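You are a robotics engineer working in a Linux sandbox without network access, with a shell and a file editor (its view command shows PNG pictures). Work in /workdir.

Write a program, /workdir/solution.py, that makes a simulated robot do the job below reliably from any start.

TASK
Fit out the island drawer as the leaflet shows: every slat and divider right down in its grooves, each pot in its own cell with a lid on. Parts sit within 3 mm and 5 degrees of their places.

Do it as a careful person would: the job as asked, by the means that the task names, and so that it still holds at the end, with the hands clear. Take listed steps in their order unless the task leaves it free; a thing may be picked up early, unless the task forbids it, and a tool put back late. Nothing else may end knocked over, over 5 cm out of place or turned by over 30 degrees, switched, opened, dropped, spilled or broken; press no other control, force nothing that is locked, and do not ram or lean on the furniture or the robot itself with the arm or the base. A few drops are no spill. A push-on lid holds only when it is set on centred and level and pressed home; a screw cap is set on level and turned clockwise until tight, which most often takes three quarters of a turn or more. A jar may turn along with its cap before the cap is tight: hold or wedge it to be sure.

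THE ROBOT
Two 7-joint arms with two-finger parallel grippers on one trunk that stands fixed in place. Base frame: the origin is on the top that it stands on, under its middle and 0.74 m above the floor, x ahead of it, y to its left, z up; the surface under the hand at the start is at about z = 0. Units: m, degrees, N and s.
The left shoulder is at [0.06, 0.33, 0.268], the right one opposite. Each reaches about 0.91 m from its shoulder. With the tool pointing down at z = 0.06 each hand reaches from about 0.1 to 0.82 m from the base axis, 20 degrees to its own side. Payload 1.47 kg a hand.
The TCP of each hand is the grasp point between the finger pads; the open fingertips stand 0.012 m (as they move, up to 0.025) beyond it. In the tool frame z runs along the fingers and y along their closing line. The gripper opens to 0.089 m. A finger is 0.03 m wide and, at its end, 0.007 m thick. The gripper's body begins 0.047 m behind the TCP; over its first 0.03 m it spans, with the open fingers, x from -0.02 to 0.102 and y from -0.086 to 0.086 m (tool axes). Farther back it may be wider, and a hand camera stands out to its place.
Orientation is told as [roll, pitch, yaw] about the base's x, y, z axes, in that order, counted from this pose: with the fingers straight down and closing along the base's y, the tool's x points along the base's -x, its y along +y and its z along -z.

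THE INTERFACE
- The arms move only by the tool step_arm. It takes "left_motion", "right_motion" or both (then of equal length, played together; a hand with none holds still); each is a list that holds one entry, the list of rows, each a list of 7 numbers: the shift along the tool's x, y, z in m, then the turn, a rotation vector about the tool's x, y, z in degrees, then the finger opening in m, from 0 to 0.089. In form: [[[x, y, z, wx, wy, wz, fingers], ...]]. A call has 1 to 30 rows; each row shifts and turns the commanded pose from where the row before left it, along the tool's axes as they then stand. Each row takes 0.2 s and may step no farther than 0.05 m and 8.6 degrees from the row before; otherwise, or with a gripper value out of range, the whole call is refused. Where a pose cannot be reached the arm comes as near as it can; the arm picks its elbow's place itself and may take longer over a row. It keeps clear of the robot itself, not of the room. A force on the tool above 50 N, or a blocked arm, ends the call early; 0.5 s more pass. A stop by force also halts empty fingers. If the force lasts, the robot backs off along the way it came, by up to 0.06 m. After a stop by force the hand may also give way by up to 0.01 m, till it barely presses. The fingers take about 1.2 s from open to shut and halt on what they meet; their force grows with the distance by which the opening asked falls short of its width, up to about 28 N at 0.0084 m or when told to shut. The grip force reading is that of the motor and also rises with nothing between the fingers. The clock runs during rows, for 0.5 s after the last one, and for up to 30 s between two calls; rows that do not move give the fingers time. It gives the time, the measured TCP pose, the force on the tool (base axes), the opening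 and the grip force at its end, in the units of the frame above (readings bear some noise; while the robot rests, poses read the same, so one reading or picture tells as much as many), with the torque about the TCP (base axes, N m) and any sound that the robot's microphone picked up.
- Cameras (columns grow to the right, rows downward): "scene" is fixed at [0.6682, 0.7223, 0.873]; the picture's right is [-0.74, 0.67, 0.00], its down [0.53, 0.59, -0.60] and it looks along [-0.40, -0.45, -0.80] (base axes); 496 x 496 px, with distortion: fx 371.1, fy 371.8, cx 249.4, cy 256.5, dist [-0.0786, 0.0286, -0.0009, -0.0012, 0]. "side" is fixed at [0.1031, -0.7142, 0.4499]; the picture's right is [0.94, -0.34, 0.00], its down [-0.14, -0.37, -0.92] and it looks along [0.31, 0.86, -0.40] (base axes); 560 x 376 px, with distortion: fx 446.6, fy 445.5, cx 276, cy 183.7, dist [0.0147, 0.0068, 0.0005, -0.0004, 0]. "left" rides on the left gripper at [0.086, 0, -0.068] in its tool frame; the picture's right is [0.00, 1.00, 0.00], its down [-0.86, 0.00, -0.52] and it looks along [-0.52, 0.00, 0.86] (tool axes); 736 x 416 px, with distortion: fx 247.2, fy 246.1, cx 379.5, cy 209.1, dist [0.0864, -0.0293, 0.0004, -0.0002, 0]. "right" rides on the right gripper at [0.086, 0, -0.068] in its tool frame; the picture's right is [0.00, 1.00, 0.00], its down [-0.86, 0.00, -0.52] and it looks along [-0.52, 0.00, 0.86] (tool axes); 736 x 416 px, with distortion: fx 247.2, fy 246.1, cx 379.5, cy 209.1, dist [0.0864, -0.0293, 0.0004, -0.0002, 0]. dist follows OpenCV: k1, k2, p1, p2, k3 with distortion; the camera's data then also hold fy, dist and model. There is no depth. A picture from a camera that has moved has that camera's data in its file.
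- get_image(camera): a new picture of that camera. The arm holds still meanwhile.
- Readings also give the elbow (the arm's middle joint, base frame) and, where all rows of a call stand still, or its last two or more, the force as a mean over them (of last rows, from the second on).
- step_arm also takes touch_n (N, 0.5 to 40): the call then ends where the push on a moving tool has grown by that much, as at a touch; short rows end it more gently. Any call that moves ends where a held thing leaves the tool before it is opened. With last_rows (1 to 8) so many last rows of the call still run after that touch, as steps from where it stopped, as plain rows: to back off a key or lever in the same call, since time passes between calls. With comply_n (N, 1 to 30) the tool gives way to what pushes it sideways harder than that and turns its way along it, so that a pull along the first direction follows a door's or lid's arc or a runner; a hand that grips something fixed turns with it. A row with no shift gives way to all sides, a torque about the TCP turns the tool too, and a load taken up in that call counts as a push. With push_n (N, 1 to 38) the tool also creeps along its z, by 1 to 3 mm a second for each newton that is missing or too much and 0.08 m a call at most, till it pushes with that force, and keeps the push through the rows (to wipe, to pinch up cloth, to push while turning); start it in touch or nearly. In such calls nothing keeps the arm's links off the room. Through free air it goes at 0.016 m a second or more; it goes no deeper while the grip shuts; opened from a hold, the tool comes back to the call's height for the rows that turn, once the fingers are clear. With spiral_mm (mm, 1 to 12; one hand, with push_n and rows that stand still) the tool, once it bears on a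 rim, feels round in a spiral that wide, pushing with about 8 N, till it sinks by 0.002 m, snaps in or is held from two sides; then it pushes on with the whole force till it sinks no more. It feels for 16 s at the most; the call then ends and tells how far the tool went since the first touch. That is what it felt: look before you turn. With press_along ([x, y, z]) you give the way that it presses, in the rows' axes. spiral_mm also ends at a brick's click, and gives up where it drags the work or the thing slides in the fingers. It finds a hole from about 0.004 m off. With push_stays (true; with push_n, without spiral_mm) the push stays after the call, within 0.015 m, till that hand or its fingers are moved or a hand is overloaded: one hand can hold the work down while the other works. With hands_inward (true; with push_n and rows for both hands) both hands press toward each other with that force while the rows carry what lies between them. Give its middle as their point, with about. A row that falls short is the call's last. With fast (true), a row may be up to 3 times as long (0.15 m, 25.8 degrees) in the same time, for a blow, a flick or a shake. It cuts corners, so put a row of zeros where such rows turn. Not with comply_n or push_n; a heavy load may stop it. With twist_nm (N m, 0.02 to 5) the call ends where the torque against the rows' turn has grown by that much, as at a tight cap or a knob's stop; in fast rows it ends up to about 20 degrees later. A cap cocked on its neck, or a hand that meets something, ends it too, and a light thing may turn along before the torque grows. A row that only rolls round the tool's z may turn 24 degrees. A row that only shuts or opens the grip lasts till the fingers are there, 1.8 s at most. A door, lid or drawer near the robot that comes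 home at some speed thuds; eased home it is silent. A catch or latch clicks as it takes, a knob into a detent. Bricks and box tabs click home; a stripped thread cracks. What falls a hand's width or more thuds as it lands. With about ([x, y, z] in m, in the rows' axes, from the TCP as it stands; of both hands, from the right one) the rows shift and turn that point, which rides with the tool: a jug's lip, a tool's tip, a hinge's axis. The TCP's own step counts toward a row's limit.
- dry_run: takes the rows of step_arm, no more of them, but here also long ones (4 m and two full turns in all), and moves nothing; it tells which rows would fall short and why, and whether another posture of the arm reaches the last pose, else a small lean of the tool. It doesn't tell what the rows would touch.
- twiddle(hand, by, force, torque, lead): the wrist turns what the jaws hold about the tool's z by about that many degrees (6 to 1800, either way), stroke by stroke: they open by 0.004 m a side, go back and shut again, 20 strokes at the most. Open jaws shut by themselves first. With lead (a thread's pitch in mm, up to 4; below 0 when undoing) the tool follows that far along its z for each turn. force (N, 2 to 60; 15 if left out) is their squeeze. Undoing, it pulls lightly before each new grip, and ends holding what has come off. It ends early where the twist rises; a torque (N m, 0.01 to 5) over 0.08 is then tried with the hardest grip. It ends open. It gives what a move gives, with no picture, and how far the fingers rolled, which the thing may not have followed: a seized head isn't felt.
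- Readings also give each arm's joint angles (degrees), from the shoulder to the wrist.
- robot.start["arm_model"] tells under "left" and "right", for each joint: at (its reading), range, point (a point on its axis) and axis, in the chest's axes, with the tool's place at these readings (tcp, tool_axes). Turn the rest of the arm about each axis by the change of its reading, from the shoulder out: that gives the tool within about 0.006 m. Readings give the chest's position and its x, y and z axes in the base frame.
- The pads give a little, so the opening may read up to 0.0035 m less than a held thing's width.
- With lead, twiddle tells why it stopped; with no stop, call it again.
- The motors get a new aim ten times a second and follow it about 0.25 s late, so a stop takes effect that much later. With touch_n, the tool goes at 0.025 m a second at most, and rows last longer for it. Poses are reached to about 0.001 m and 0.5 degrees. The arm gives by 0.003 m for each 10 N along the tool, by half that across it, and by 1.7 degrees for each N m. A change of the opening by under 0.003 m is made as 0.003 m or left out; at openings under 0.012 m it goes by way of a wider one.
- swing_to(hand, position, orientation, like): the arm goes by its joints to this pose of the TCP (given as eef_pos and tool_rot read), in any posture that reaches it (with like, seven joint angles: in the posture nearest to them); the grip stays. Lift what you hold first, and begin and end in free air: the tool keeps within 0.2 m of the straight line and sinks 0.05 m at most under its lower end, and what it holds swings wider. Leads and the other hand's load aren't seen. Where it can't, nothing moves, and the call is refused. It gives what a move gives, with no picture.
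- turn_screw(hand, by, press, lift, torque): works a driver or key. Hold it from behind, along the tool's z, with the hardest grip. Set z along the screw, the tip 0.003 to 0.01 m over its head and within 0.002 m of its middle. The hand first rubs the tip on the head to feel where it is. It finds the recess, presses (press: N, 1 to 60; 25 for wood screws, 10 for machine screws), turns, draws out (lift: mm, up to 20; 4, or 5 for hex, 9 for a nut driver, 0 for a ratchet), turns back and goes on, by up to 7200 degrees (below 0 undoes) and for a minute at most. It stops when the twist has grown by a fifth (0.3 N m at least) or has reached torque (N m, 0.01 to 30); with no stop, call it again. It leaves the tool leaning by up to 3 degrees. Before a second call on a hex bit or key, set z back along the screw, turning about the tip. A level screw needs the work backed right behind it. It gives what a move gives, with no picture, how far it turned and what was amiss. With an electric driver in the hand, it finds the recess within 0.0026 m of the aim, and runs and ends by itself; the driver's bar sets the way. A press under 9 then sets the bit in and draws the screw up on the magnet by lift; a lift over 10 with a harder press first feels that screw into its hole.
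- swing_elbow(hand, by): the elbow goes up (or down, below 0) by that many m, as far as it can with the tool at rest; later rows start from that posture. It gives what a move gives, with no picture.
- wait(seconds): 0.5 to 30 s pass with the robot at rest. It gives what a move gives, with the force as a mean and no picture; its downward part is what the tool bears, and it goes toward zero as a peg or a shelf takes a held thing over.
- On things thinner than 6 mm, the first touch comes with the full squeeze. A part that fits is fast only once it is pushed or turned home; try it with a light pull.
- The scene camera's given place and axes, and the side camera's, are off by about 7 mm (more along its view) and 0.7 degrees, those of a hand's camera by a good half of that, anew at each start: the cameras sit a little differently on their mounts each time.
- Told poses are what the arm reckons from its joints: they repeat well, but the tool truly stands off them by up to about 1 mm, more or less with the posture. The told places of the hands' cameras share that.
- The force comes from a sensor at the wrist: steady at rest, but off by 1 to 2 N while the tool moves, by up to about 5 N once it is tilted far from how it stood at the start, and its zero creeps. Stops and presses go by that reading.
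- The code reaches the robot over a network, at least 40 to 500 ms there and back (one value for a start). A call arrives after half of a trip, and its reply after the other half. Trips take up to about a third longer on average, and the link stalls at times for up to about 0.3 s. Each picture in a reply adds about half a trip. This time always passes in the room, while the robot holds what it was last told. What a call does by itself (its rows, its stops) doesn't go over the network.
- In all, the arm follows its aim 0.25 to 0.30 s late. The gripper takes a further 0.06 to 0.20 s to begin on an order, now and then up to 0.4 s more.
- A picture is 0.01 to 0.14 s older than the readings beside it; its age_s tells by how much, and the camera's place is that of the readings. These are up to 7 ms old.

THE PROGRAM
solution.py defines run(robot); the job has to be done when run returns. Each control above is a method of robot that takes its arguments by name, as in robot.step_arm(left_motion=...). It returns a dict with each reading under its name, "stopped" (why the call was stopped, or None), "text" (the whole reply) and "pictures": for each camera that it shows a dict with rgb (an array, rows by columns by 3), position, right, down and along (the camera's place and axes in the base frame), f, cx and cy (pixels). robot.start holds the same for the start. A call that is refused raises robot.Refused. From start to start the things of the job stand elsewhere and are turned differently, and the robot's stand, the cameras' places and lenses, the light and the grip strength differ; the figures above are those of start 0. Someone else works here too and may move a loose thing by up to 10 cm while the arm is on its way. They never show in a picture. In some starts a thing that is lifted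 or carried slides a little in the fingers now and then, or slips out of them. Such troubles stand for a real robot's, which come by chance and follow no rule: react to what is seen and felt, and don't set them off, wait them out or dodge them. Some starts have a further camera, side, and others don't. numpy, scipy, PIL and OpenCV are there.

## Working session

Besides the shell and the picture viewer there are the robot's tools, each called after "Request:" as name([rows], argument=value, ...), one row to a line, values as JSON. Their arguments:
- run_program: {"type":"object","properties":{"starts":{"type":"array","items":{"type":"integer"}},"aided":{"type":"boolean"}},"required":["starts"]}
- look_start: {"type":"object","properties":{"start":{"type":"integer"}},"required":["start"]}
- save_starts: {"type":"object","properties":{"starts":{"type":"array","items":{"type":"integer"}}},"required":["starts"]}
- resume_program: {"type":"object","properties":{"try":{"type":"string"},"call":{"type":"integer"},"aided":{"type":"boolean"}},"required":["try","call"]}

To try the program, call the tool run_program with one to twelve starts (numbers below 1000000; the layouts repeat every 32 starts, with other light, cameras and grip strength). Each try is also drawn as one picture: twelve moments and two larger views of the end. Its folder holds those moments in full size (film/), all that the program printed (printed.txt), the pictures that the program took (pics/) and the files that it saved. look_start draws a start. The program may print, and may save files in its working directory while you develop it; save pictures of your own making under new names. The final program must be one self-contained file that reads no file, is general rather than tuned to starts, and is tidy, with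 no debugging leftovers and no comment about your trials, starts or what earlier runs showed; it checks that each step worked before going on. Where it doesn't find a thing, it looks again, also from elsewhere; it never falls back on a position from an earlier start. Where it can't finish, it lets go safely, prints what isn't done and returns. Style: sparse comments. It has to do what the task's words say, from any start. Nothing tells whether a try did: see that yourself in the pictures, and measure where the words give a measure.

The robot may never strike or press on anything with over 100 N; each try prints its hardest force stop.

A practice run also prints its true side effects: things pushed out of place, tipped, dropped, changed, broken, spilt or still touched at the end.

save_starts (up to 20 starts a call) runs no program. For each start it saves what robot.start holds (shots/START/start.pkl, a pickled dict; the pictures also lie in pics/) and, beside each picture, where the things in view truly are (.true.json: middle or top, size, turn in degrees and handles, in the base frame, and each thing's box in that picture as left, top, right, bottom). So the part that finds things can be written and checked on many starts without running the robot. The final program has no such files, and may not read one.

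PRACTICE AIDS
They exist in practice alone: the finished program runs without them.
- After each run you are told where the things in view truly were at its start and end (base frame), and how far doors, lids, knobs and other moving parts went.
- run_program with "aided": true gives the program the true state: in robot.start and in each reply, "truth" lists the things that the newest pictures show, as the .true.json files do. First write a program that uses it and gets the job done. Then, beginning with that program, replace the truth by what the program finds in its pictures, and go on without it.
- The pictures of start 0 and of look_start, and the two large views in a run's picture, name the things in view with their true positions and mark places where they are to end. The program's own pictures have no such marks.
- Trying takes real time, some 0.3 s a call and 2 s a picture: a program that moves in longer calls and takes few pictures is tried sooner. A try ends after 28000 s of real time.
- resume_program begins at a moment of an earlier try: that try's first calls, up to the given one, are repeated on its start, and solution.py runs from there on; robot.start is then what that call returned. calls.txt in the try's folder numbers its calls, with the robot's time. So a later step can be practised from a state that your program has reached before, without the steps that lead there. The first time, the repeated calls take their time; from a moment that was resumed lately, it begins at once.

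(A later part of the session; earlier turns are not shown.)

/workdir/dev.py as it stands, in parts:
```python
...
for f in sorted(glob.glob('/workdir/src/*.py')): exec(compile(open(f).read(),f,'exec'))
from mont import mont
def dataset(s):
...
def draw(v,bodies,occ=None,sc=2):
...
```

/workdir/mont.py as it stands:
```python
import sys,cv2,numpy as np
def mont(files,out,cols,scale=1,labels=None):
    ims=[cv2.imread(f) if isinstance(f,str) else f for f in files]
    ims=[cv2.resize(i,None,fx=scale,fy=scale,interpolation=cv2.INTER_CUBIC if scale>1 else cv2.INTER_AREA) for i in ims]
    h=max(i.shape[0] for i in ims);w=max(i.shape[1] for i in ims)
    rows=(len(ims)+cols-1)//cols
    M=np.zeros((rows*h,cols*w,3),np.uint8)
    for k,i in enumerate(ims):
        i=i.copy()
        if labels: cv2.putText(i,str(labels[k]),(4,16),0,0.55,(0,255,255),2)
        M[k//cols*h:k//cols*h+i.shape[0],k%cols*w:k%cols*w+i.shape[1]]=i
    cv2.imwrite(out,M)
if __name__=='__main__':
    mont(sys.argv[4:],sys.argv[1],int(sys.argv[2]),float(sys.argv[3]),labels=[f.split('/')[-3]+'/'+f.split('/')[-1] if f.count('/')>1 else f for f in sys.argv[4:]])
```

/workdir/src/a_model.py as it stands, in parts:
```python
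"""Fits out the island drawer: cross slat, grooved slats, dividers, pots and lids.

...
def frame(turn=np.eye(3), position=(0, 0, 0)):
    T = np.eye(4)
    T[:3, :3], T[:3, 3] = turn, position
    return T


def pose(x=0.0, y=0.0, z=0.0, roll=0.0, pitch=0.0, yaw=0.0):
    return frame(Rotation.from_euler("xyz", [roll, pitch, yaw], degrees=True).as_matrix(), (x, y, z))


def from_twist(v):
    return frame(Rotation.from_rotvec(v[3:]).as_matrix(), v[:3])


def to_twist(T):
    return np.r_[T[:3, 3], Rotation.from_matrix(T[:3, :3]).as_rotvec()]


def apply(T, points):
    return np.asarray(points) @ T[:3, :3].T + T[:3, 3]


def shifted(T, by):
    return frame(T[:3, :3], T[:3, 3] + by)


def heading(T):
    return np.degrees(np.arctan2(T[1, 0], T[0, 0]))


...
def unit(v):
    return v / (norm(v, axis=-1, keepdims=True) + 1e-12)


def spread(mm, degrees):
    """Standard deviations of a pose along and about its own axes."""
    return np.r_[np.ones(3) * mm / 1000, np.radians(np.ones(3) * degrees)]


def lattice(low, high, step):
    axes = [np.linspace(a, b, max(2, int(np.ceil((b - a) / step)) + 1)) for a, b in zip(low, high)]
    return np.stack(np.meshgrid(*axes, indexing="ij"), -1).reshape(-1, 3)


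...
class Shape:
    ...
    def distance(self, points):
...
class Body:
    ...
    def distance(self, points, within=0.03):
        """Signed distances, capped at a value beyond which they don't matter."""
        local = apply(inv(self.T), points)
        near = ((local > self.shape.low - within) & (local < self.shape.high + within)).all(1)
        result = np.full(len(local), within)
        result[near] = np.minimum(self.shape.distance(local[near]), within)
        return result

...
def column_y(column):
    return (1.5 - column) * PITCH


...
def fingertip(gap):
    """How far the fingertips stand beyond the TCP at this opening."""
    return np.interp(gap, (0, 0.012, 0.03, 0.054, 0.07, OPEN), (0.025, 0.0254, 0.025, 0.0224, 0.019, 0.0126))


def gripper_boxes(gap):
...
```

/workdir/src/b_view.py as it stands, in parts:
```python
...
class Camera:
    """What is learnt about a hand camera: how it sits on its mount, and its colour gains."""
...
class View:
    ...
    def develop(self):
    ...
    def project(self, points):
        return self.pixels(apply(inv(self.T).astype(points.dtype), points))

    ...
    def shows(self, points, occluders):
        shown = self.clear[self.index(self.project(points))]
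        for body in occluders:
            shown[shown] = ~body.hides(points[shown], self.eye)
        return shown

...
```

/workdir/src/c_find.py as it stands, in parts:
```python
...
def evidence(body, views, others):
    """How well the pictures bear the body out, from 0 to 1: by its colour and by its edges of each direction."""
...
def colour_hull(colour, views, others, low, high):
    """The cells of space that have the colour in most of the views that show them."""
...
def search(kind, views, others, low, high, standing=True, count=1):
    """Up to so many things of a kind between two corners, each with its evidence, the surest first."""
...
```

```bash
cd /workdir && cat > src/d_hand.py <<'E'


# ---------------------------------------------------------------- the arms

ROW_TIME = 0.2
CRUISE = 0.18


class Setback(Exception):
    """A step didn't work."""


class Chain:
    """An arm's joints, to tell what it reaches with its elbow up."""

    def __init__(self, start, side):
        model, chest = start["arm_model"][side], frame(np.transpose(start["chest axes"]), start["chest position"])
        self.zero, self.limits = np.radians(model["at"]), np.array(model["range"])
        self.points, self.axes = apply(chest, model["point"]), unit(model["axis"] @ chest[:3, :3].T)
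        self.tool = chest @ frame(np.transpose(model["tool_axes"]), model["tcp"])
        self.shoulder = self.points[0]

    def forward(self, joints):
        turn, shift, points, axes = np.eye(3), np.zeros(3), [], []
        turns = Rotation.from_rotvec(self.axes * (joints - self.zero)[:, None]).as_matrix()
        for point, axis, own in zip(self.points, self.axes, turns):
            points.append(turn @ point + shift)
            axes.append(turn @ axis)
            turn = turn @ own
            shift = points[-1] - turn @ point
        return frame(turn, shift) @ self.tool, np.array(points), np.array(axes)

    def solve(self, T, margin=2):
        wrist = T[:3, 3] - 0.25 * T[:3, 2] - self.shoulder
        bearing, sense = np.arctan2(wrist[1], wrist[0]), np.sign(self.axes[0, 2])
        roll = (np.arctan2(T[1, 1], T[0, 1]) - np.pi / 2 - bearing) % (2 * np.pi) - np.pi
        joints, free = np.array([sense * bearing, -0.2, 0, 2.3, 0, 0.9, -sense * roll]), [0, 1, 3, 4, 5, 6]
        for _ in range(25):
            reached, points, axes = self.forward(joints)
            error = np.r_[(T - reached)[:3, 3], 0.3 * to_twist(T @ inv(reached))[3:]]
            if norm(error) < 2e-4:
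                joints = np.degrees(joints)
                joints[6] = (joints[6] + 180) % 360 - 180
                room = min((joints - self.limits[:, 0]).min(), (self.limits[:, 1] - joints).min(), joints[3] - 35)
                return joints if room >= margin else None
            J = np.c_[np.cross(axes, reached[:3, 3] - points), 0.3 * axes].T[:, free]
            step = np.linalg.solve(J.T @ J + 1e-5 * np.eye(6), J.T @ error)
            joints[free] += step * min(1, 0.4 / np.abs(step).max())
        return None


def cruising(T):
    return shifted(T, max(0, CRUISE - T[2, 3]) * Z)


def apart(A, B, arm=0.1):
    twist = to_twist(inv(A) @ B)
    return np.hypot(norm(twist[:3]), arm * norm(twist[3:]))


class Hand:
    def __init__(self, robot, side):
        self.robot, self.side, self.camera, self.chain = robot, side, Camera(), Chain(robot.start, side)
        self.read(robot.start)
        self.aim, self.opening = self.T, OPEN
        outward = np.sign(self.chain.shoulder[1])
        self.berth = shifted(pose(0.12, 0.24 * outward, yaw=60 * outward - 180) @ DOWN, self.chain.shoulder)

    def read(self, reply):
        self.T = pose(*reply[f"{self.side}_eef_pos"], *reply[f"{self.side}_tool_rot"]) @ DOWN
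        self.force, self.torque = np.array(reply[f"{self.side}_ft_force"]), np.array(reply[f"{self.side}_ft_torque"])
        self.gap = reply[f"{self.side}_finger_gap"]
        return not reply.get("stopped")

    def reaches(self, *poses, margin=2):
        return all(self.chain.solve(T, margin) is not None for T in poses)

    def play(self, path, **options):
        rows = [to_twist(inv(a) @ b) for a, b in zip([self.aim, *path], path)]
        rows = [np.r_[row[:3], np.degrees(row[3:]), self.opening].tolist() for row in rows]
        unhindered = self.read(self.robot.step_arm(**{f"{self.side}_motion": [rows]}, **options))
        arrived = unhindered and apart(self.T, path[-1]) < 0.005
        self.aim = path[-1] if arrived else self.T
        return arrived

    def move(self, *poses, speed=0.12, **options):
        """Leads the tool through the poses, and tells whether it got there without a stop."""
        path = []
        for start, end in zip([self.aim, *poses], poses):
            count = max(1, int(np.ceil(apart(start, end, 0.17) / (speed * ROW_TIME))))
            path += [start @ from_twist(to_twist(inv(start) @ end) * (k + 1) / count) for k in range(count)]
        return all(self.play(path[k:k + 30], **options) for k in range(0, len(path), 30))

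    def rest(self, seconds=0.5):
        self.read(self.robot.wait(seconds=seconds))

    def settle(self, T, arm, tolerance=0.0003):
        """Takes out what the joints' friction leaves between the tool and this pose."""
        for _ in range(5):
            note("  settle", show(inv(T) @ self.T))  #dbg
            if apart(self.T, T, arm) < tolerance:
                return
            self.play([self.aim @ from_twist(0.8 * to_twist(inv(self.T) @ T))] * 3)

    def set_fingers(self, opening):
        self.opening = float(np.clip(opening, 0, OPEN))
        self.play([self.aim] * 3)

    def swing(self, T):
        joints = self.chain.solve(T, 0)
        if joints is None:
            raise Setback("out of reach")
        angles = Rotation.from_matrix((T @ DOWN)[:3, :3]).as_euler("xyz", degrees=True)
        arrived = self.read(self.robot.swing_to(hand=self.side, position=T[:3, 3].tolist(),
                                                orientation=angles.tolist(), like=joints.tolist()))
        self.aim = T if arrived else self.T
        if not arrived:
            raise Setback("stopped on the way")

    def rise(self):
        if self.T[2, 3] < CRUISE - 0.04:
            self.move(cruising(self.aim))
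        if self.T[2, 3] < CRUISE - 0.045:
            raise Setback("can't lift the hand")

    def travel(self, T):
        self.rise()
        self.swing(T if T[2, 3] > CRUISE - 0.04 else cruising(T))
        if apart(self.aim, T) > 1e-4 and not self.move(T):
            raise Setback("stopped on the way")

    def look(self):
        self.rest()
        return View(self.robot.get_image(camera=self.side)["pictures"][self.side], self.camera, self.gap)

    def viewpoint(self, target, yaw, distance, pitch=0):
        T = pose(pitch=pitch, yaw=yaw) @ DOWN
        return shifted(T, target - apply(T @ MOUNT, distance * Z))
E
cat > src/e_job.py <<'E'


# ---------------------------------------------------------------- the job

SURE = 0.55
VIEW_PLAY = spread(0.7, 0.15)

# How each shape is held: its thickness between the fingers, how far they reach down it, and the room left round it.
HOLDS = {CROSS: (0.012, 0.026, 0.007), SLAT: (0.012, 0.024, 0.006), DIVIDER: (0.006, 0.017, 0.008),
         POT: (0.054, 0.0075, 0.006), LID: (0.015, 0.012, 0.008)}


def surface(boxes):
    return np.vstack([lattice(low, high, 0.006 if high[2] > -0.01 else 0.02) for low, high in boxes])


def clearance(tool, gap, bodies):
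    points = apply(tool, surface(gripper_boxes(gap)[:-1]))
    points = points[points[:, 2] < 0.12]
    near = [b for b in bodies if norm((b.T - tool)[:2, 3]) < b.shape.radius + 0.15]
    return min(np.min(values, initial=0.03) for values in [points[:, 2], *(b.distance(points, 0.012) for b in near)])


def grips(shape):
    """Tool poses in the shape's frame, each with its cost."""
    thickness, depth, _ = HOLDS[shape]
    back = DOWN @ pose(z=-fingertip(thickness))
    if shape.round:
        return [(0, pose(z=shape.high[2] - depth, yaw=yaw) @ back) for yaw in range(0, 360, 15)]
    offsets = (0,) if shape is DIVIDER else (0, -0.02, 0.02, -0.04, 0.04, -0.06, 0.06)
    return [(abs(x) * 50 + abs(pitch) / 10, pose(x, 0, shape.high[2] - depth, pitch=pitch, yaw=yaw) @ back)
            for x, yaw, pitch in itertools.product(offsets, (0, 180), (0, -12, 12, -24, 24))]


def likenesses(shape):
    """The turns about its upright that leave a shape as it was."""
    return [pose(yaw=yaw) for yaw in range(0, 360, 90 if shape.round else 360 if shape is SLAT else 180)]


class Job:
    def __init__(self, robot):
        self.robot = robot
        self.hands = [Hand(robot, side) for side in ("left", "right")]
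        self.drawer = Body("drawer", DRAWER, "pale")
        self.parts = [Body("cross slat", CROSS, "oak"), *(Body("grooved slat", SLAT, "oak") for _ in range(3)),
                      *(Body(f"{colour} pot", POT, colour) for colour in POT_PLAN),
                      *(Body("lid", LID, "oak") for _ in POT_PLAN),
                      *(Body("divider", DIVIDER, "walnut") for _ in DIVIDER_PLAN)]
        self.places = [("cross slat", pose(CROSS_X, 0, FLOOR + 0.021, yaw=90)),
                       *(("grooved slat", pose(0, k * PITCH, FLOOR + 0.021)) for k in (-1, 0, 1)),
                       *(("divider", pose(DIVIDER_XS[g], column_y(c), FLOOR + 0.02, yaw=90)) for c, g in DIVIDER_PLAN),
                       *((f"{colour} pot", pose(CELL_X, column_y(c), FLOOR + 0.027)) for c, colour in enumerate(POT_PLAN)),
                       *(("lid", pose(CELL_X, column_y(c), FLOOR + 0.061)) for c in range(len(POT_PLAN)))]
        self.fitted = {}
        self.overviews = []

    def others(self, *parts):
        return [body for body in (self.drawer, *self.parts) if body.T is not None and body not in parts]

    def use(self, hand):
        for other in self.hands:
            if other is not hand and apart(other.T, other.berth) > 0.02:
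                other.travel(other.berth)

    def look_round(self, hand, target, yaws, distance, pitch=0, count=4):
        self.use(hand)
        views = []
        for yaw in yaws:
            options = (hand.viewpoint(target, yaw + turn, distance, pitch + lean)
                       for lean in (0, 15, -15) for turn in (0, 20, -20))
            T = next((T for T in options if hand.reaches(T, cruising(T))), None)
            if T is not None and len(views) < count:
                try:
                    hand.travel(T)
                except self.robot.Refused:
                    continue
                views.append(hand.look())
        return views

    def find_drawer(self):
        for x, y in itertools.product((0.35, 0.5), (0.2, 0.4, 0, -0.2)):
            views = self.look_round(self.hands[y < 0.1], np.array([x, y, 0]), (90, -90), 0.33, 28, 1)
            for merit, body in search(self.drawer, views, [], (x - 0.3, y - 0.35, 0.04), (x + 0.35, y + 0.35, 0.06)):
                if merit > 0.7:
                    self.drawer.T = pose(*body.T[:2, 3], yaw=heading(body.T))
                    return
        raise Setback("no drawer in sight")

    def calibrate(self, hand):
        centre = self.drawer.T[:3, 3]
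        views = [*self.look_round(hand, centre, (-90, 180, 90, 0), 0.25),
                 *self.look_round(hand, centre, (90, -90), 0.32, 25)]
        drawer = self.drawer.at(self.drawer.T)
        fit(drawer, views, [], (10, 8, 5, 3, 2, 1.5, 1.5), spread((10, 10, 0.5), (0.05, 0.05, 2)),
            spread(0.1, 0.02), spread(4, 0.5))
        floor = apply(drawer.T, lattice((-0.08, -0.1, FLOOR), (0.08, 0.1, FLOOR), 0.01))
        shades = np.vstack([view.image[view.index(view.project(floor[view.shows(floor, [])]))] for view in views])
        hand.camera.gain = hand.camera.gain * FLOOR_GREY / np.median(shades, axis=0)
        hand.camera.calibrated = True
        for view in views:
            view.develop()
        note("cal", hand.side, len(views), show(drawer.T), show(hand.camera.fix), evidence(drawer, views, []))  #dbg
        if hand is self.hands[0]:
            self.drawer.T = pose(*drawer.T[:2, 3], yaw=heading(drawer.T))

    def survey(self, hand, target, names):
        views = self.look_round(hand, np.array(target), (0, 90, 180, -90), 0.35, 12)
        for name in names:
            missing = [part for part in self.parts if part.name == name and part.T is None]
            found = search(missing[0], views, self.others(), np.add(target, (-0.32, -0.3, 0)),
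                           np.add(target, (0.35, 0.3, 0.06)), count=len(missing))
            for part, (merit, body) in zip(missing, found):
                note("found", name, round(merit, 2), show(body.T))  #dbg
                if merit > SURE:
                    part.T = body.T

    def plan(self, parts, goal):
        options = []
        for part in parts:
            thickness, _, room = HOLDS[part.shape]
            stand = pose(*part.T[:3, 3], yaw=0 if part.shape.round else heading(part.T))
            for cost, grip in grips(part.shape):
                free = clearance(stand @ grip, thickness + 2 * room, self.others(part))
                for turn, hand in itertools.product(likenesses(part.shape), self.hands):
                    stretch = max(norm(T[:2, 3] - hand.chain.shoulder[:2]) for T in (stand, goal))
                    if free > -0.002:
                        options.append((cost + 2 * stretch + max(0, 0.006 - free) * 400, hand, part, stand, grip, turn))
        best = None
        for cost, hand, part, stand, grip, turn in sorted(options, key=lambda option: option[0]):
            if best and cost >= best[0]:
                break
            take, put = stand @ grip, goal @ turn @ grip
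            if hand.reaches(put, take, cruising(put), cruising(take)):
                free = clearance(put, HOLDS[part.shape][0] + 0.008, self.others(part))
                cost += max(0, 0.004 - free) * 200
                if free > 0 and (best is None or cost < best[0]):
                    best = cost, hand, part, grip, turn
        if best is None:
            raise Setback("no way to carry it there")
        return best[1:]

    def pick(self, hand, part, grip):
        thickness, _, room = HOLDS[part.shape]
        yaw = heading(part.T @ grip @ DOWN) - (heading(part.T) if part.shape.round else 0)
        views = self.look_round(hand, part.T[:3, 3], (yaw + 90, yaw - 90, yaw), 0.23, 8, 2)
        fit(part, views, self.others(part), (4, 2, 1.5), STANDING)
        merit = evidence(part, views, self.others(part))
        note("relook", round(merit, 2), show(part.T))  #dbg
        if merit < SURE:
            raise Setback("it has been moved")
        stand = pose(*part.T[:3, 3], yaw=0 if part.shape.round else heading(part.T))
        hand.travel(shifted(stand @ grip, 0.06 * Z))
        view = hand.look()
        seen = part.at(stand)
        fit(seen, [view], self.others(part), (4, 2, 1.5), spread((2, 2, 0.3), (0.2, 0.2, 1)))
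        merit = evidence(seen, [view], self.others(part))
        note("hover", round(merit, 2), show(inv(stand) @ seen.T))  #dbg
        if merit < 0.4:
            raise Setback("it has been moved")
        hand.set_fingers(thickness + 2 * room)
        if not hand.move(stand @ grip, touch_n=4, speed=0.025):
            raise Setback("the fingers met something")
        hand.settle(stand @ grip, 0.05, 0.0005)
        hand.set_fingers(0)
        note("grip", hand.gap, hand.force, hand.torque, show(inv(stand @ grip) @ hand.T))  #dbg
        if abs(hand.gap - thickness + 0.001) > 0.003:
            raise Setback("missed it")
        hand.move(shifted(hand.aim, 0.03 * Z), speed=0.04)
        hand.rise()

    def put(self, hand, part, grip, goal):
        thickness = HOLDS[part.shape][0]
        lip = goal[2, 3] + part.shape.low[2] + 0.006 if part.shape is LID else RIM
        height = lip - goal[2, 3] - part.shape.low[2]
        hand.travel(shifted(goal @ grip, (height + 0.02) * Z))
        view = hand.look()
        part.T = view.tool @ inv(grip)
        fit(self.drawer.at(self.drawer.T), [view], self.others(self.drawer), (4, 3, 2, 1.5), spread(1e-3, 1e-4), VIEW_PLAY)
        part.T = view.tool @ inv(grip)
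        fit(part, [view], self.others(part), (5, 3, 2, 1.5), spread(1, 0.5))
        note("inhand", round(evidence(part, [view], self.others(part)), 2), show(grip @ inv(view.tool) @ part.T), "tool", show(inv(hand.T) @ view.tool), hand.gap, hand.force, hand.torque)  #dbg
        keep("inhand", view=view, job=self, part=part, grip=grip)  #dbg
        hold = inv(part.T) @ hand.T
        for k in range(12):
            offset = np.eye(4) if k == 0 else pose(*RANDOM.normal(size=2) * 0.0006, yaw=RANDOM.normal() * 0.15)
            target = goal @ offset @ hold
            above = shifted(target, (height + 0.003) * Z)
            hand.move(above, speed=0.03)
            hand.settle(above, part.shape.radius)
            entered = hand.move(shifted(hand.aim, -min(0.012, height + 0.001) * Z), speed=0.005, touch_n=2)
            note(" peck", show(offset)[[0, 1, 5]], entered, show(inv(goal) @ hand.T @ inv(hold)), hand.force, hand.torque)  #dbg
            if entered:
                break
        else:
            raise Setback("it doesn't go in")
        for force in (3, 8):
            hand.move(shifted(hand.aim, (target[2, 3] - hand.T[2, 3] - 0.005) * Z), speed=0.01, touch_n=force)
            note(" down", force, show(inv(goal) @ hand.T @ inv(hold)), hand.force, hand.torque)  #dbg
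        part.T = hand.T @ inv(hold)
        hand.set_fingers(thickness + 0.008)
        hand.move(shifted(hand.aim, 0.04 * Z), speed=0.05)
        hand.opening = OPEN
        hand.rise()
        views = self.look_round(hand, goal[:3, 3], (90, 180, -90, 0), 0.21, 8, 2)
        fit(self.drawer.at(self.drawer.T), views, self.others(self.drawer), (3, 2, 1.5), spread(1e-3, 1e-4), VIEW_PLAY)
        fit(part, views, self.others(part), (3, 2, 1.5), spread(2, 1))
        note("placed", round(evidence(part, views, self.others(part)), 2), show(inv(goal) @ part.T))  #dbg
        keep("placed", views=views, job=self, part=part, goal=goal)  #dbg

    def install(self, index):
        name, place = self.places[index]
        goal = self.drawer.T @ place
        if name == "lid":
            goal[:2, 3] = self.fitted[index - len(POT_PLAN)].T[:2, 3]
        for _ in range(3):
            loose = [p for p in self.parts if p.name == name and p.T is not None and p not in self.fitted.values()]
            hand, part, grip, turn = self.plan(loose, goal)
            note("==", index, name, hand.side, show(part.T), show(grip @ DOWN), heading(turn))  #dbg
            try:
                self.pick(hand, part, grip)
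            except Setback as reason:
                note("SETBACK", reason)  #dbg
                hand.rise()
                hand.set_fingers(OPEN)
                centre, part.T = part.T[:3, 3] * (1, 1, 0), None
                self.survey(hand, centre, [name])
                continue
            self.put(hand, part, grip, goal @ turn)
            self.fitted[index] = part
            return

    def prepare(self):
        self.find_drawer()
        self.calibrate(self.hands[0])
        self.survey(self.hands[0], (0.35, 0.55, 0), ["cross slat", "grooved slat"])
        self.calibrate(self.hands[1])
        self.survey(self.hands[1], (0.36, -0.1, 0), [*(f"{c} pot" for c in POT_PLAN), "lid", "divider"])

    def do(self):
        if self.drawer.T is None:
            self.prepare()
        for index in range(len(self.places)):
            if index not in self.fitted:
                checkpoint(self, index)  #dbg
                self.install(index)


def run(robot):
    Job(robot).do()
E
cat > dbg.py <<'E'

# ---- debugging harness (not part of the final program)
import pickle, time, traceback, copy, sys, os, io
np.set_printoptions(suppress=True, precision=2, linewidth=200)
STATE = dict(calls=0, clock=0, t0=time.time(), n=0, truth=None, pics=0)
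def show(T): return np.round(np.r_[T[:3,3]*1e3, Rotation.from_matrix(T[:3,:3]).as_euler('xyz', degrees=True)], 2)
def fmt(x):
    if isinstance(x, np.ndarray): return '[' + ' '.join(f'{v:.2f}'.rstrip('0').rstrip('.') if abs(v) < 10 else f'{v:.1f}' for v in x.ravel()) + ']'
    if isinstance(x, float): return f'{x:.4g}'
    return str(x)
def note(*a):
    with open('log.txt', 'a') as f: print(f"{STATE['calls']}", *map(fmt, a), file=f)
SHAPES = dict(DRAWER=DRAWER, CROSS=CROSS, SLAT=SLAT, DIVIDER=DIVIDER, POT=POT, LID=LID)
def _make(name): return object.__new__(globals()[name])
class Pk(pickle.Pickler):
    def persistent_id(s, o):
        if isinstance(o, Shape): return [k for k, v in SHAPES.items() if v is o][0]
        if isinstance(o, Spy): return 'robot'
        if o is _make: return 'make'
    def reducer_override(s, o):
        if type(o).__name__ in ('Job', 'Hand', 'Chain', 'Camera', 'View', 'Body', 'Place', 'Plan', 'Scene', 'Feed', 'Grasp'):
            d = dict(o.__dict__)
            if isinstance(o, View):
                for k in ('image', 'maps', 'clear'): d.pop(k, None)
                d['rgb'] = None
            return _make, (type(o).__name__,), d
        return NotImplemented
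def load(path, robot=None):
    made = []
    def make(name): made.append(_make(name)); return made[-1]
    class U(pickle.Unpickler):
        def persistent_load(s, k): return robot if k == 'robot' else make if k == 'make' else SHAPES[k]
    r = U(open(path, 'rb')).load()
    import glob
    for v in made:
        if isinstance(v, View):
            f = glob.glob(os.path.dirname(path) + f'/pics/{v.tag}.png') or sorted(glob.glob(os.path.dirname(os.path.dirname(path)) + '/*_' + os.path.basename(os.path.dirname(path)).split('_')[1] + f'/pics/{v.tag}.png'))
            v.rgb = cv2.imread(f[-1])[:, :, ::-1].copy(); v.develop()
    return r
def keep(tag, **d):
    Pk(open(f"k{STATE['calls']:04d}_{tag}.pkl", 'wb')).dump(d)
def checkpoint(job, index):
    keep(f'cp{index}', job=job)
    note('-- checkpoint', index, 'clock', STATE['clock'], 'real', int(time.time() - STATE['t0']), 'cpu', int(time.process_time()))
_vi = View.__init__
def _view_init(s, *a):
    _vi(s, *a); s.tag = STATE.get('tag')
View.__init__ = _view_init
class Spy:
    def __init__(s, r): s.r = r; s.start = r.start; s.Refused = r.Refused
    def __getattr__(s, name):
        def call(**k):
            STATE['calls'] += 1
            try: o = getattr(s.r, name)(**k)
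            except s.r.Refused as e:
                note('REFUSED', name, str(e)[:200]); raise
            STATE['clock'] = o.get('clock', STATE['clock'])
            if 'truth' in o: STATE['truth'] = o['truth']
            if name == 'get_image': STATE['tag'] = f"{STATE['calls']:03d}_{k['camera']}"
            with open('raw.txt', 'a') as f: print('###', STATE['calls'], name, {a: (np.round(np.sum(b[0], 0)[:6], 4).tolist(), len(b[0]), b[0][-1][6]) if 'motion' in a else b for a, b in k.items()}, '\n', o.get('text'), file=f)
            if o.get('stopped') and 'as much as was asked' not in o['stopped']: note('STOP', o['stopped'][:160])
            snd = [l for l in (o.get('text') or '').split('\n') if 'sound' in l.lower() or 'heard' in l.lower()]
            if snd: note('SOUND', snd)
            return o
        return call
_run = run
def run(robot):
    robot = Spy(robot)
    try:
        if RESUME:
            STATE['calls'] = int(os.path.basename(RESUME)[1:5])
            job = load(RESUME, robot)['job']
            (experiment if 'experiment' in globals() else Job.do)(job)
        else: _run(robot)
    except Exception:
        note('CRASH', traceback.format_exc()); print(traceback.format_exc()[-300:])
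    note('END clock', STATE['clock'], 'real', int(time.time() - STATE['t0']), 'cpu', int(time.process_time()))
E
cat > build.py <<'E'
import glob,sys,re
src=''.join(open(f).read() for f in sorted(glob.glob('/workdir/src/*.py')))
a=sys.argv[1:]
if a and a[0]=='final':
    src=''.join(l for l in src.splitlines(True) if not l.rstrip().endswith('#dbg'))
else:
    src+=open('/workdir/dbg.py').read()+f"RESUME={('/workdir/'+a[0] if a else None)!r}\n"
    if len(a)>1: src+=open(a[1]).read()
compile(src,'solution.py','exec')
open('/workdir/solution.py','w').write(src)
print(len(src.splitlines()),'lines')
E
sed -i "s#^from mont import mont#exec(compile(open('/workdir/dbg.py').read(),'dbg.py','exec'))\ndef note(*a): print(*map(fmt,a))\nfrom mont import mont#" dev.py
python3 build.py
```

```text
1041 lines
```

Request:
run_program(starts=[0])

```text
start 0: the program ran to its end; ended at 55 s after 28 calls; force stops 0; side effects: none; picture: runs/007_start0/film.png
truly, at the start (base frame, m): cross slat middle [0.332, 0.577, 0.025], turned 0.0 degrees; grooved slat middle [0.33, 0.485, 0.025], turned 0.0 degrees; grooved slat middle [0.33, 0.531, 0.025], turned -180.0 degrees; grooved slat middle [0.33, 0.623, 0.025], turned 0.0 degrees; walnut divider middle [0.21, 0.015, 0.024], turned 0.0 degrees; walnut divider middle [0.21, -0.027, 0.024], turned 0.0 degrees; walnut divider middle [0.21, -0.069, 0.024], turned 0.0 degrees; walnut divider middle [0.21, -0.111, 0.024], turned 0.0 degrees; walnut divider middle [0.21, -0.153, 0.024], turned 0.0 degrees; blue spice pot middle [0.399, -0.071, 0.027], turned -95.0 degrees; oak pot lid middle [0.295, -0.253, 0.013], turned -116.0 degrees; white spice pot middle [0.301, 0.028, 0.027], turned -81.0 degrees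; oak pot lid middle [0.454, -0.228, 0.013], turned 95.0 degrees; red spice pot middle [0.395, 0.021, 0.027], turned -71.0 degrees; oak pot lid middle [0.493, 0.014, 0.013], turned -94.0 degrees; yellow spice pot middle [0.306, -0.05, 0.027], turned -87.0 degrees
truly, at the end (base frame, m): cross slat middle [0.332, 0.577, 0.025], turned 0.0 degrees; grooved slat middle [0.33, 0.485, 0.025], turned 0.0 degrees; grooved slat middle [0.33, 0.531, 0.025], turned -180.0 degrees; grooved slat middle [0.33, 0.623, 0.025], turned 0.0 degrees; walnut divider middle [0.21, 0.015, 0.024], turned 0.0 degrees; walnut divider middle [0.21, -0.027, 0.024], turned 0.0 degrees; walnut divider middle [0.21, -0.069, 0.024], turned 0.0 degrees; walnut divider middle [0.21, -0.111, 0.024], turned 0.0 degrees; walnut divider middle [0.21, -0.153, 0.024], turned 0.0 degrees; blue spice pot middle [0.399, -0.071, 0.027], turned -95.0 degrees; oak pot lid middle [0.295, -0.253, 0.013], turned -116.0 degrees; white spice pot middle [0.301, 0.028, 0.027], turned -81.0 degrees; oak pot lid middle [0.454, -0.228, 0.013], turned 95.0 degrees; red spice pot middle [0.395, 0.021, 0.027], turned -71.0 degrees; oak pot lid middle [0.493, 0.014, 0.013], turned -94.0 degrees; yellow spice pot middle [0.306, -0.05, 0.027], turned -87.0 degrees
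~~~~~~^^
  File "solution.py", line 955, in do
    self.prepare()
    ~~~~~~~~~~~~^^
  File "solution.py", line 947, in prepare
    self.find_drawer()
    ~~~~~~~~~~~~~~~~^^
  File "solution.py", line 801, in find_drawer
    raise Setback("no drawer in sight")
<run_path>.Setback: no drawer in sight
```

```bash
cd /workdir && cat runs/007_start0/log.txt | head -5; head -30 runs/007_start0/raw.txt | cut -c1-250; ls runs/007_start0/pics | grep png; cat >> dev.py <<'E'
import json
def pic(path,cam=None,gap=0.089):
    p=json.load(open(path+'.json'));p['rgb']=cv2.imread(path+'.png')[:,:,::-1]
    return View(p,cam or Camera(),gap)
E
cat > t5.py <<'E'
from dev import *
v=pic('runs/007_start0/pics/004_left')
dr=Body('drawer',DRAWER,'pale')
print(v.camera.gain)
c=colour_hull('pale',[v],[],(0.05,-.15,.04),(.7,.55,.06));print(len(c))
r=search(dr,[v],[],(0.05,-.15,.04),(.7,.55,.06));print([(m,show(b.T)) for m,b in r])
mont([draw(v,[],sc=1),np.dstack([v.maps['pale']*np.uint8(255)]*3)],'tmp/m.png',2)
E
python3 t5.py
```

```text
28 CRASH Traceback (most recent call last):
  File "solution.py", line 1037, in run
    else: _run(robot)
          ~~~~^^^^^^^
  File "solution.py", line 963, in run
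### 1 swing_to {'hand': 'right', 'position': [0.180032, -0.570176, 0.268], 'orientation': [0.0, 0.0, 120.00000000000004], 'like': [-63.45916498672447, -42.42255631032769, 0.0, 145.9669758072709, -0.002363137267420726, 76.4588809291235, -3.42977908438
 clock: 3.6
left_eef_pos: [0.3839, 0.4684, 0.2937]
left_tool_rot: [0.0, 0.0, 0.1]
left_ft_force: [0.0, 0.1, -0.1]
left_ft_torque: [-0.01, -0.01, 0.0]
left_finger_gap: 0.0889
left_finger_force: 0.1
left_joint angles: [-36.4, -25.1, 11.0, 129.9, 4.8, 74.9, 152.3]
left_elbow: [0.0032, 0.2759, 0.555]
right_eef_pos: [0.1794, -0.5698, 0.2679]
right_tool_rot: [-0.1, 0.1, 119.8]
right_ft_force: [0.1, 0.0, -0.1]
right_ft_torque: [0.01, 0.02, 0.0]
right_finger_gap: 0.0889
right_finger_force: 0.0
right_joint angles: [-61.8, -42.6, -1.3, 146.1, -0.8, 76.4, -2.4]
right_elbow: [-0.017, -0.1902, 0.5189]
chest position: [-0.0001, -0.0002, 0.268]
chest axes: [[1.0, -0.0001, 0.0], [0.0001, 1.0, 0.0], [0.0, 0.0, 1.0]]
### 2 swing_to {'hand': 'left', 'position': [0.35, 0.22669291839197825, 0.22955803373757808], 'orientation': [-6.3611093629270335e-15, 27.99999999999999, 89.99999999999997], 'like': [0.5401551421117209, -35.02206083519478, 0.0, 151.4152536684889, 30.
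 clock: 9.6
left_eef_pos: [0.3497, 0.2268, 0.2299]
left_tool_rot: [0.0, 28.2, 90.0]
left_ft_force: [0.9, 0.1, 1.0]
left_ft_torque: [0.07, 0.12, -0.05]
left_finger_gap: 0.0889
left_finger_force: 0.0
left_joint angles: [1.7, -35.1, -1.1, 151.5, 30.3, 66.5, -102.3]
left_elbow: [-0.065, 0.3351, 0.5381]
000_left.png
000_right.png
000_scene.png
000_side.png
005_left.png
009_left.png
014_right.png
017_right.png
023_left.png
027_left.png
032_right.png
035_right.pngTraceback (most recent call last):
  File "/workdir/t5.py", line 2, in <module>
    v=pic('runs/007_start0/pics/004_left')
  File "/workdir/dev.py", line 46, in pic
    p=json.load(open(path+'.json'));p['rgb']=cv2.imread(path+'.png')[:,:,::-1]
                ~~~~^^^^^^^^^^^^^^
FileNotFoundError: [Errno 2] No such file or directory: 'runs/007_start0/pics/004_left.json'
```

View /workdir/tmp/m.png

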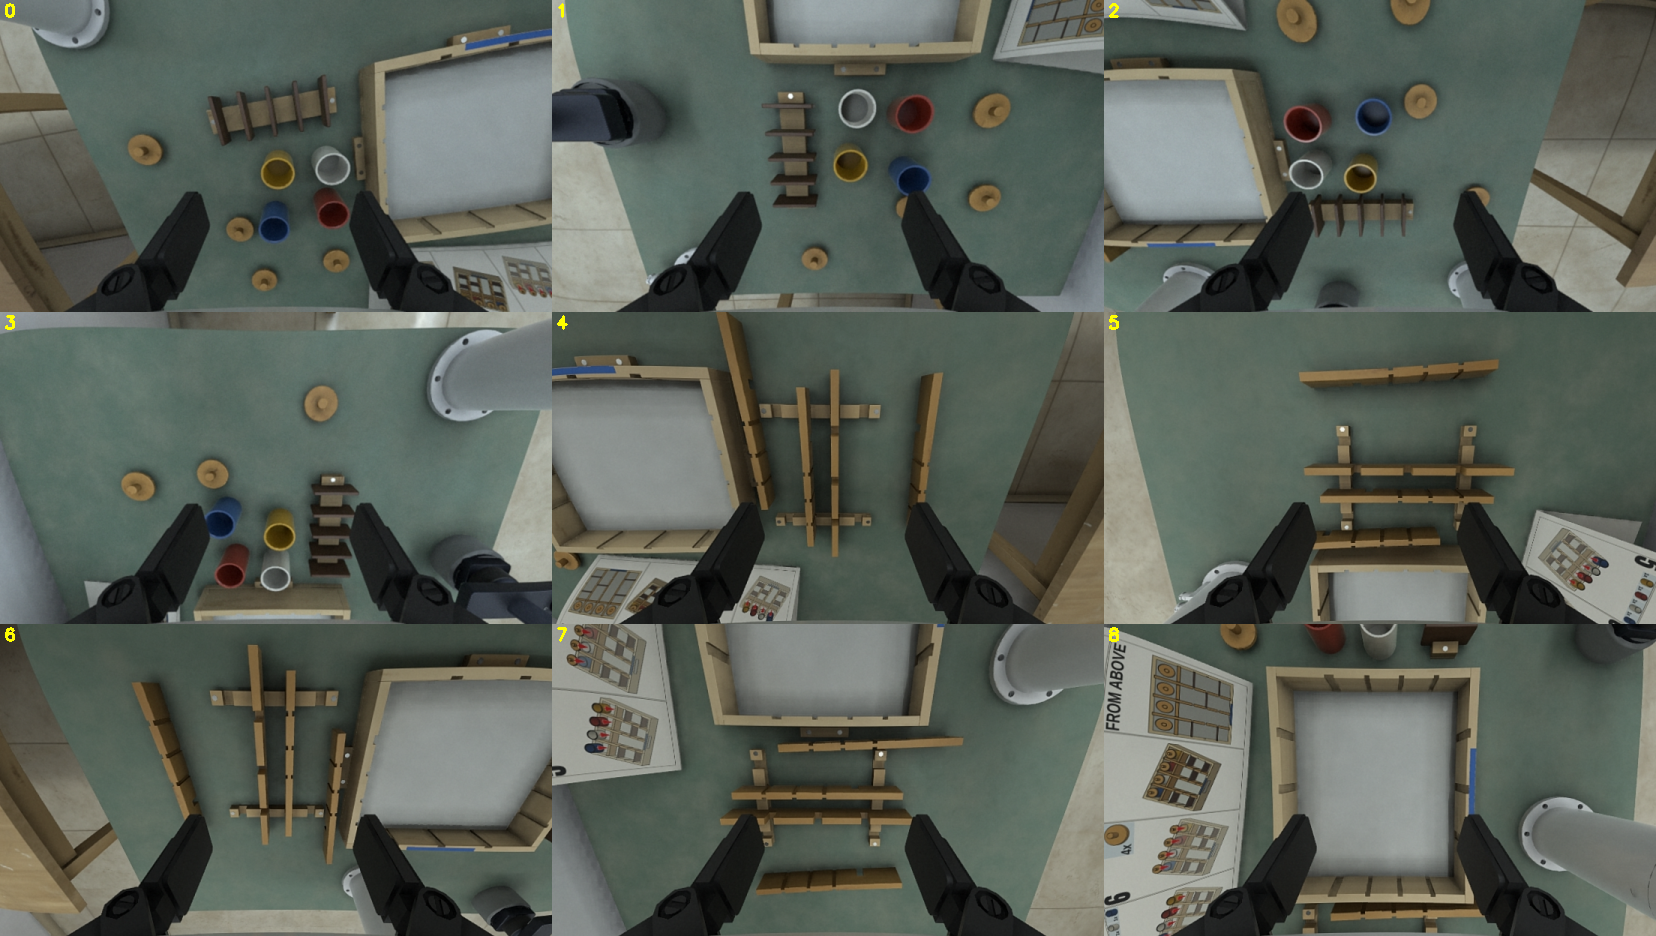

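```bash
cd /workdir && python3 - <<'E'
s=open('dbg.py').read()
a=s.index("            f = glob.glob(os.path.dirname(path)");b=s.index("    return r\n")
s=s[:a]+'''            for f in glob.glob(os.path.dirname(path) + '/pics/*.json') + sorted(glob.glob(os.path.dirname(os.path.dirname(path)) + '/*_' + os.path.basename(os.path.dirname(path)).split('_')[1] + '/pics/*.json'))[::-1]:
                j = json.load(open(f))
                if (j.get('position'), j.get('age_s')) == v.tag: break
            else: raise KeyError(v.tag)
            v.rgb = cv2.imread(f[:-4] + 'png')[:, :, ::-1].copy(); v.develop()
'''+s[b:]
s=s.replace('import glob\n','import glob, json\n')
s=s.replace("s.tag = STATE.get('tag')","s.tag = ([float(x) for x in a[0]['position']], a[0].get('age_s'))")
s=s.replace('''            if name == 'get_image': STATE['tag'] = f"{STATE['calls']:03d}_{k['camera']}"\n''','')
open('dbg.py','w').write(s)
E
sed -i 's/004_left/005_left/' t5.py; python3 t5.py
```

```text
[0.86 0.85 0.88]
11258
[]
```

View /workdir/tmp/m.png

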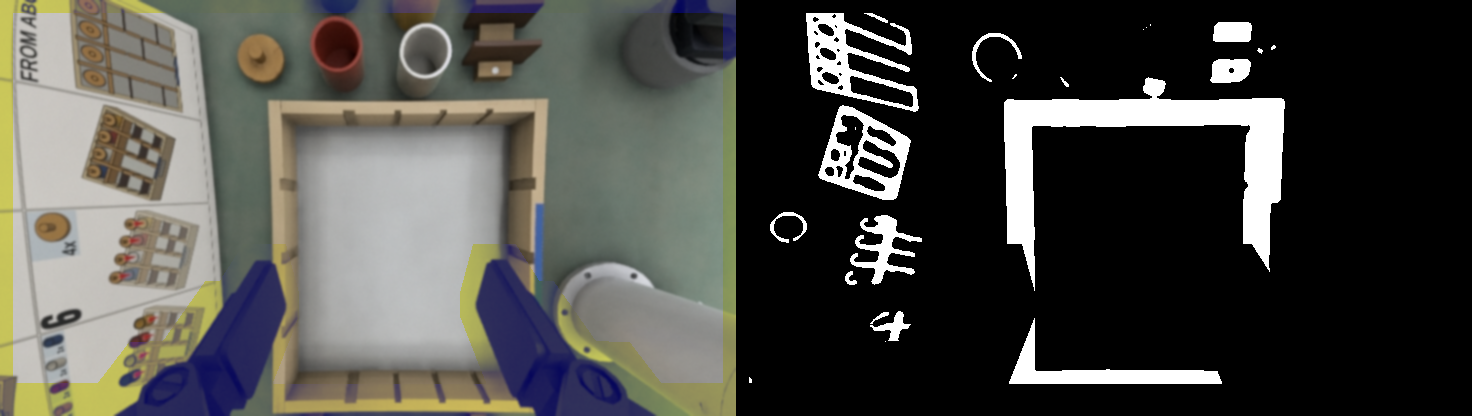

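```bash
cd /workdir && python3 - <<'E'
s=open('src/d_hand.py').read()
s=s.replace('''    def viewpoint(self, target, yaw, distance, pitch=0):
        T = pose(pitch=pitch, yaw=yaw) @ DOWN
        return shifted(T, target - apply(T @ MOUNT, distance * Z))
''','''
def viewpoint(target, yaw, distance, slant):
    """The tool's pose for seeing the target, clear of the fingers, from so many degrees off the vertical."""
    T = pose(pitch=20 - slant, yaw=yaw) @ DOWN
    return shifted(T, target - apply(T @ MOUNT, distance * unit(Z - 0.2 * Y)))
''')
open('src/d_hand.py','w').write(s)
s=open('src/e_job.py').read()
s=s.replace("distance, pitch=0, count=4","distance, slant, count=4").replace("hand.viewpoint(target, yaw + turn, distance, pitch + lean)","viewpoint(target, yaw + turn, distance, slant + lean)").replace("(0, 15, -15) for turn","(0, -15, 15) for turn")
s=s.replace("(90, -90), 0.33, 28, 1)","(90, -90), 0.45, 0, 1)").replace("(-90, 180, 90, 0), 0.25)","(-90, 180, 90, 0), 0.25, 28)").replace("0.32, 25)]","0.32, 0)]").replace("0.35, 12)","0.35, 18)").replace("0.23, 8, 2)","0.22, 22, 2)").replace("0.21, 8, 2)","0.2, 22, 2)")
open('src/e_job.py','w').write(s)
E
python3 build.py
```

```text
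1045 lines
```

Request:
run_program(starts=[0], aided=true)

```text
start 0: the program ran to its end; ended at 552 s after 319 calls; force stops 0; side effects: dw divider1 is still touched; picture: runs/008_start0/film.png
truly, at the start (base frame, m): cross slat middle [0.332, 0.577, 0.025], turned 0.0 degrees; grooved slat middle [0.33, 0.485, 0.025], turned 0.0 degrees; grooved slat middle [0.33, 0.531, 0.025], turned -180.0 degrees; grooved slat middle [0.33, 0.623, 0.025], turned 0.0 degrees; walnut divider middle [0.21, 0.015, 0.024], turned 0.0 degrees; walnut divider middle [0.21, -0.027, 0.024], turned 0.0 degrees; walnut divider middle [0.21, -0.069, 0.024], turned 0.0 degrees; walnut divider middle [0.21, -0.111, 0.024], turned 0.0 degrees; walnut divider middle [0.21, -0.153, 0.024], turned 0.0 degrees; blue spice pot middle [0.399, -0.071, 0.027], turned -95.0 degrees; oak pot lid middle [0.295, -0.253, 0.013], turned -116.0 degrees; white spice pot middle [0.301, 0.028, 0.027], turned -81.0 degrees; oak pot lid middle [0.454, -0.228, 0.013], turned 95.0 degrees; red spice pot middle [0.395, 0.021, 0.027], turned -71.0 degrees; oak pot lid middle [0.493, 0.014, 0.013], turned -94.0 degrees; yellow spice pot middle [0.306, -0.05, 0.027], turned -87.0 degrees
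truly, at the end (base frame, m): cross slat middle [0.383, 0.25, 0.031], turned -90.0 degrees; grooved slat middle [0.32, 0.168, 0.031], turned 0.0 degrees; grooved slat middle [0.32, 0.25, 0.031], turned 0.0 degrees; grooved slat middle [0.32, 0.332, 0.031], turned 0.0 degrees; walnut divider middle [0.21, 0.015, 0.024], turned 0.0 degrees; walnut divider middle [0.231, 0.372, 0.093], turned -90.0 degrees; walnut divider middle [0.21, -0.069, 0.024], turned 0.0 degrees; walnut divider middle [0.21, -0.111, 0.024], turned 0.0 degrees; walnut divider middle [0.21, -0.153, 0.024], turned 0.0 degrees; blue spice pot middle [0.399, -0.071, 0.027], turned -95.0 degrees; oak pot lid middle [0.295, -0.253, 0.013], turned -116.0 degrees; white spice pot middle [0.301, 0.028, 0.027], turned -81.0 degrees; oak pot lid middle [0.454, -0.228, 0.013], turned 95.0 degrees; red spice pot middle [0.395, 0.021, 0.027], turned -71.0 degrees; oak pot lid middle [0.493, 0.014, 0.013], turned -94.0 degrees; yellow spice pot middle [0.306, -0.05, 0.027], turned -87.0 degrees
 in do
    self.install(index)
    ~~~~~~~~~~~~^^^^^^^
  File "solution.py", line 944, in install
    self.put(hand, part, grip, goal @ turn)
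    ~~~~~~~~^^^^^^^^^^^^^^^^^^^^^^^^^^^^^^^
  File "solution.py", line 911, in put
    raise Setback("it doesn't go in")
<run_path>.Setback: it doesn't go in
```

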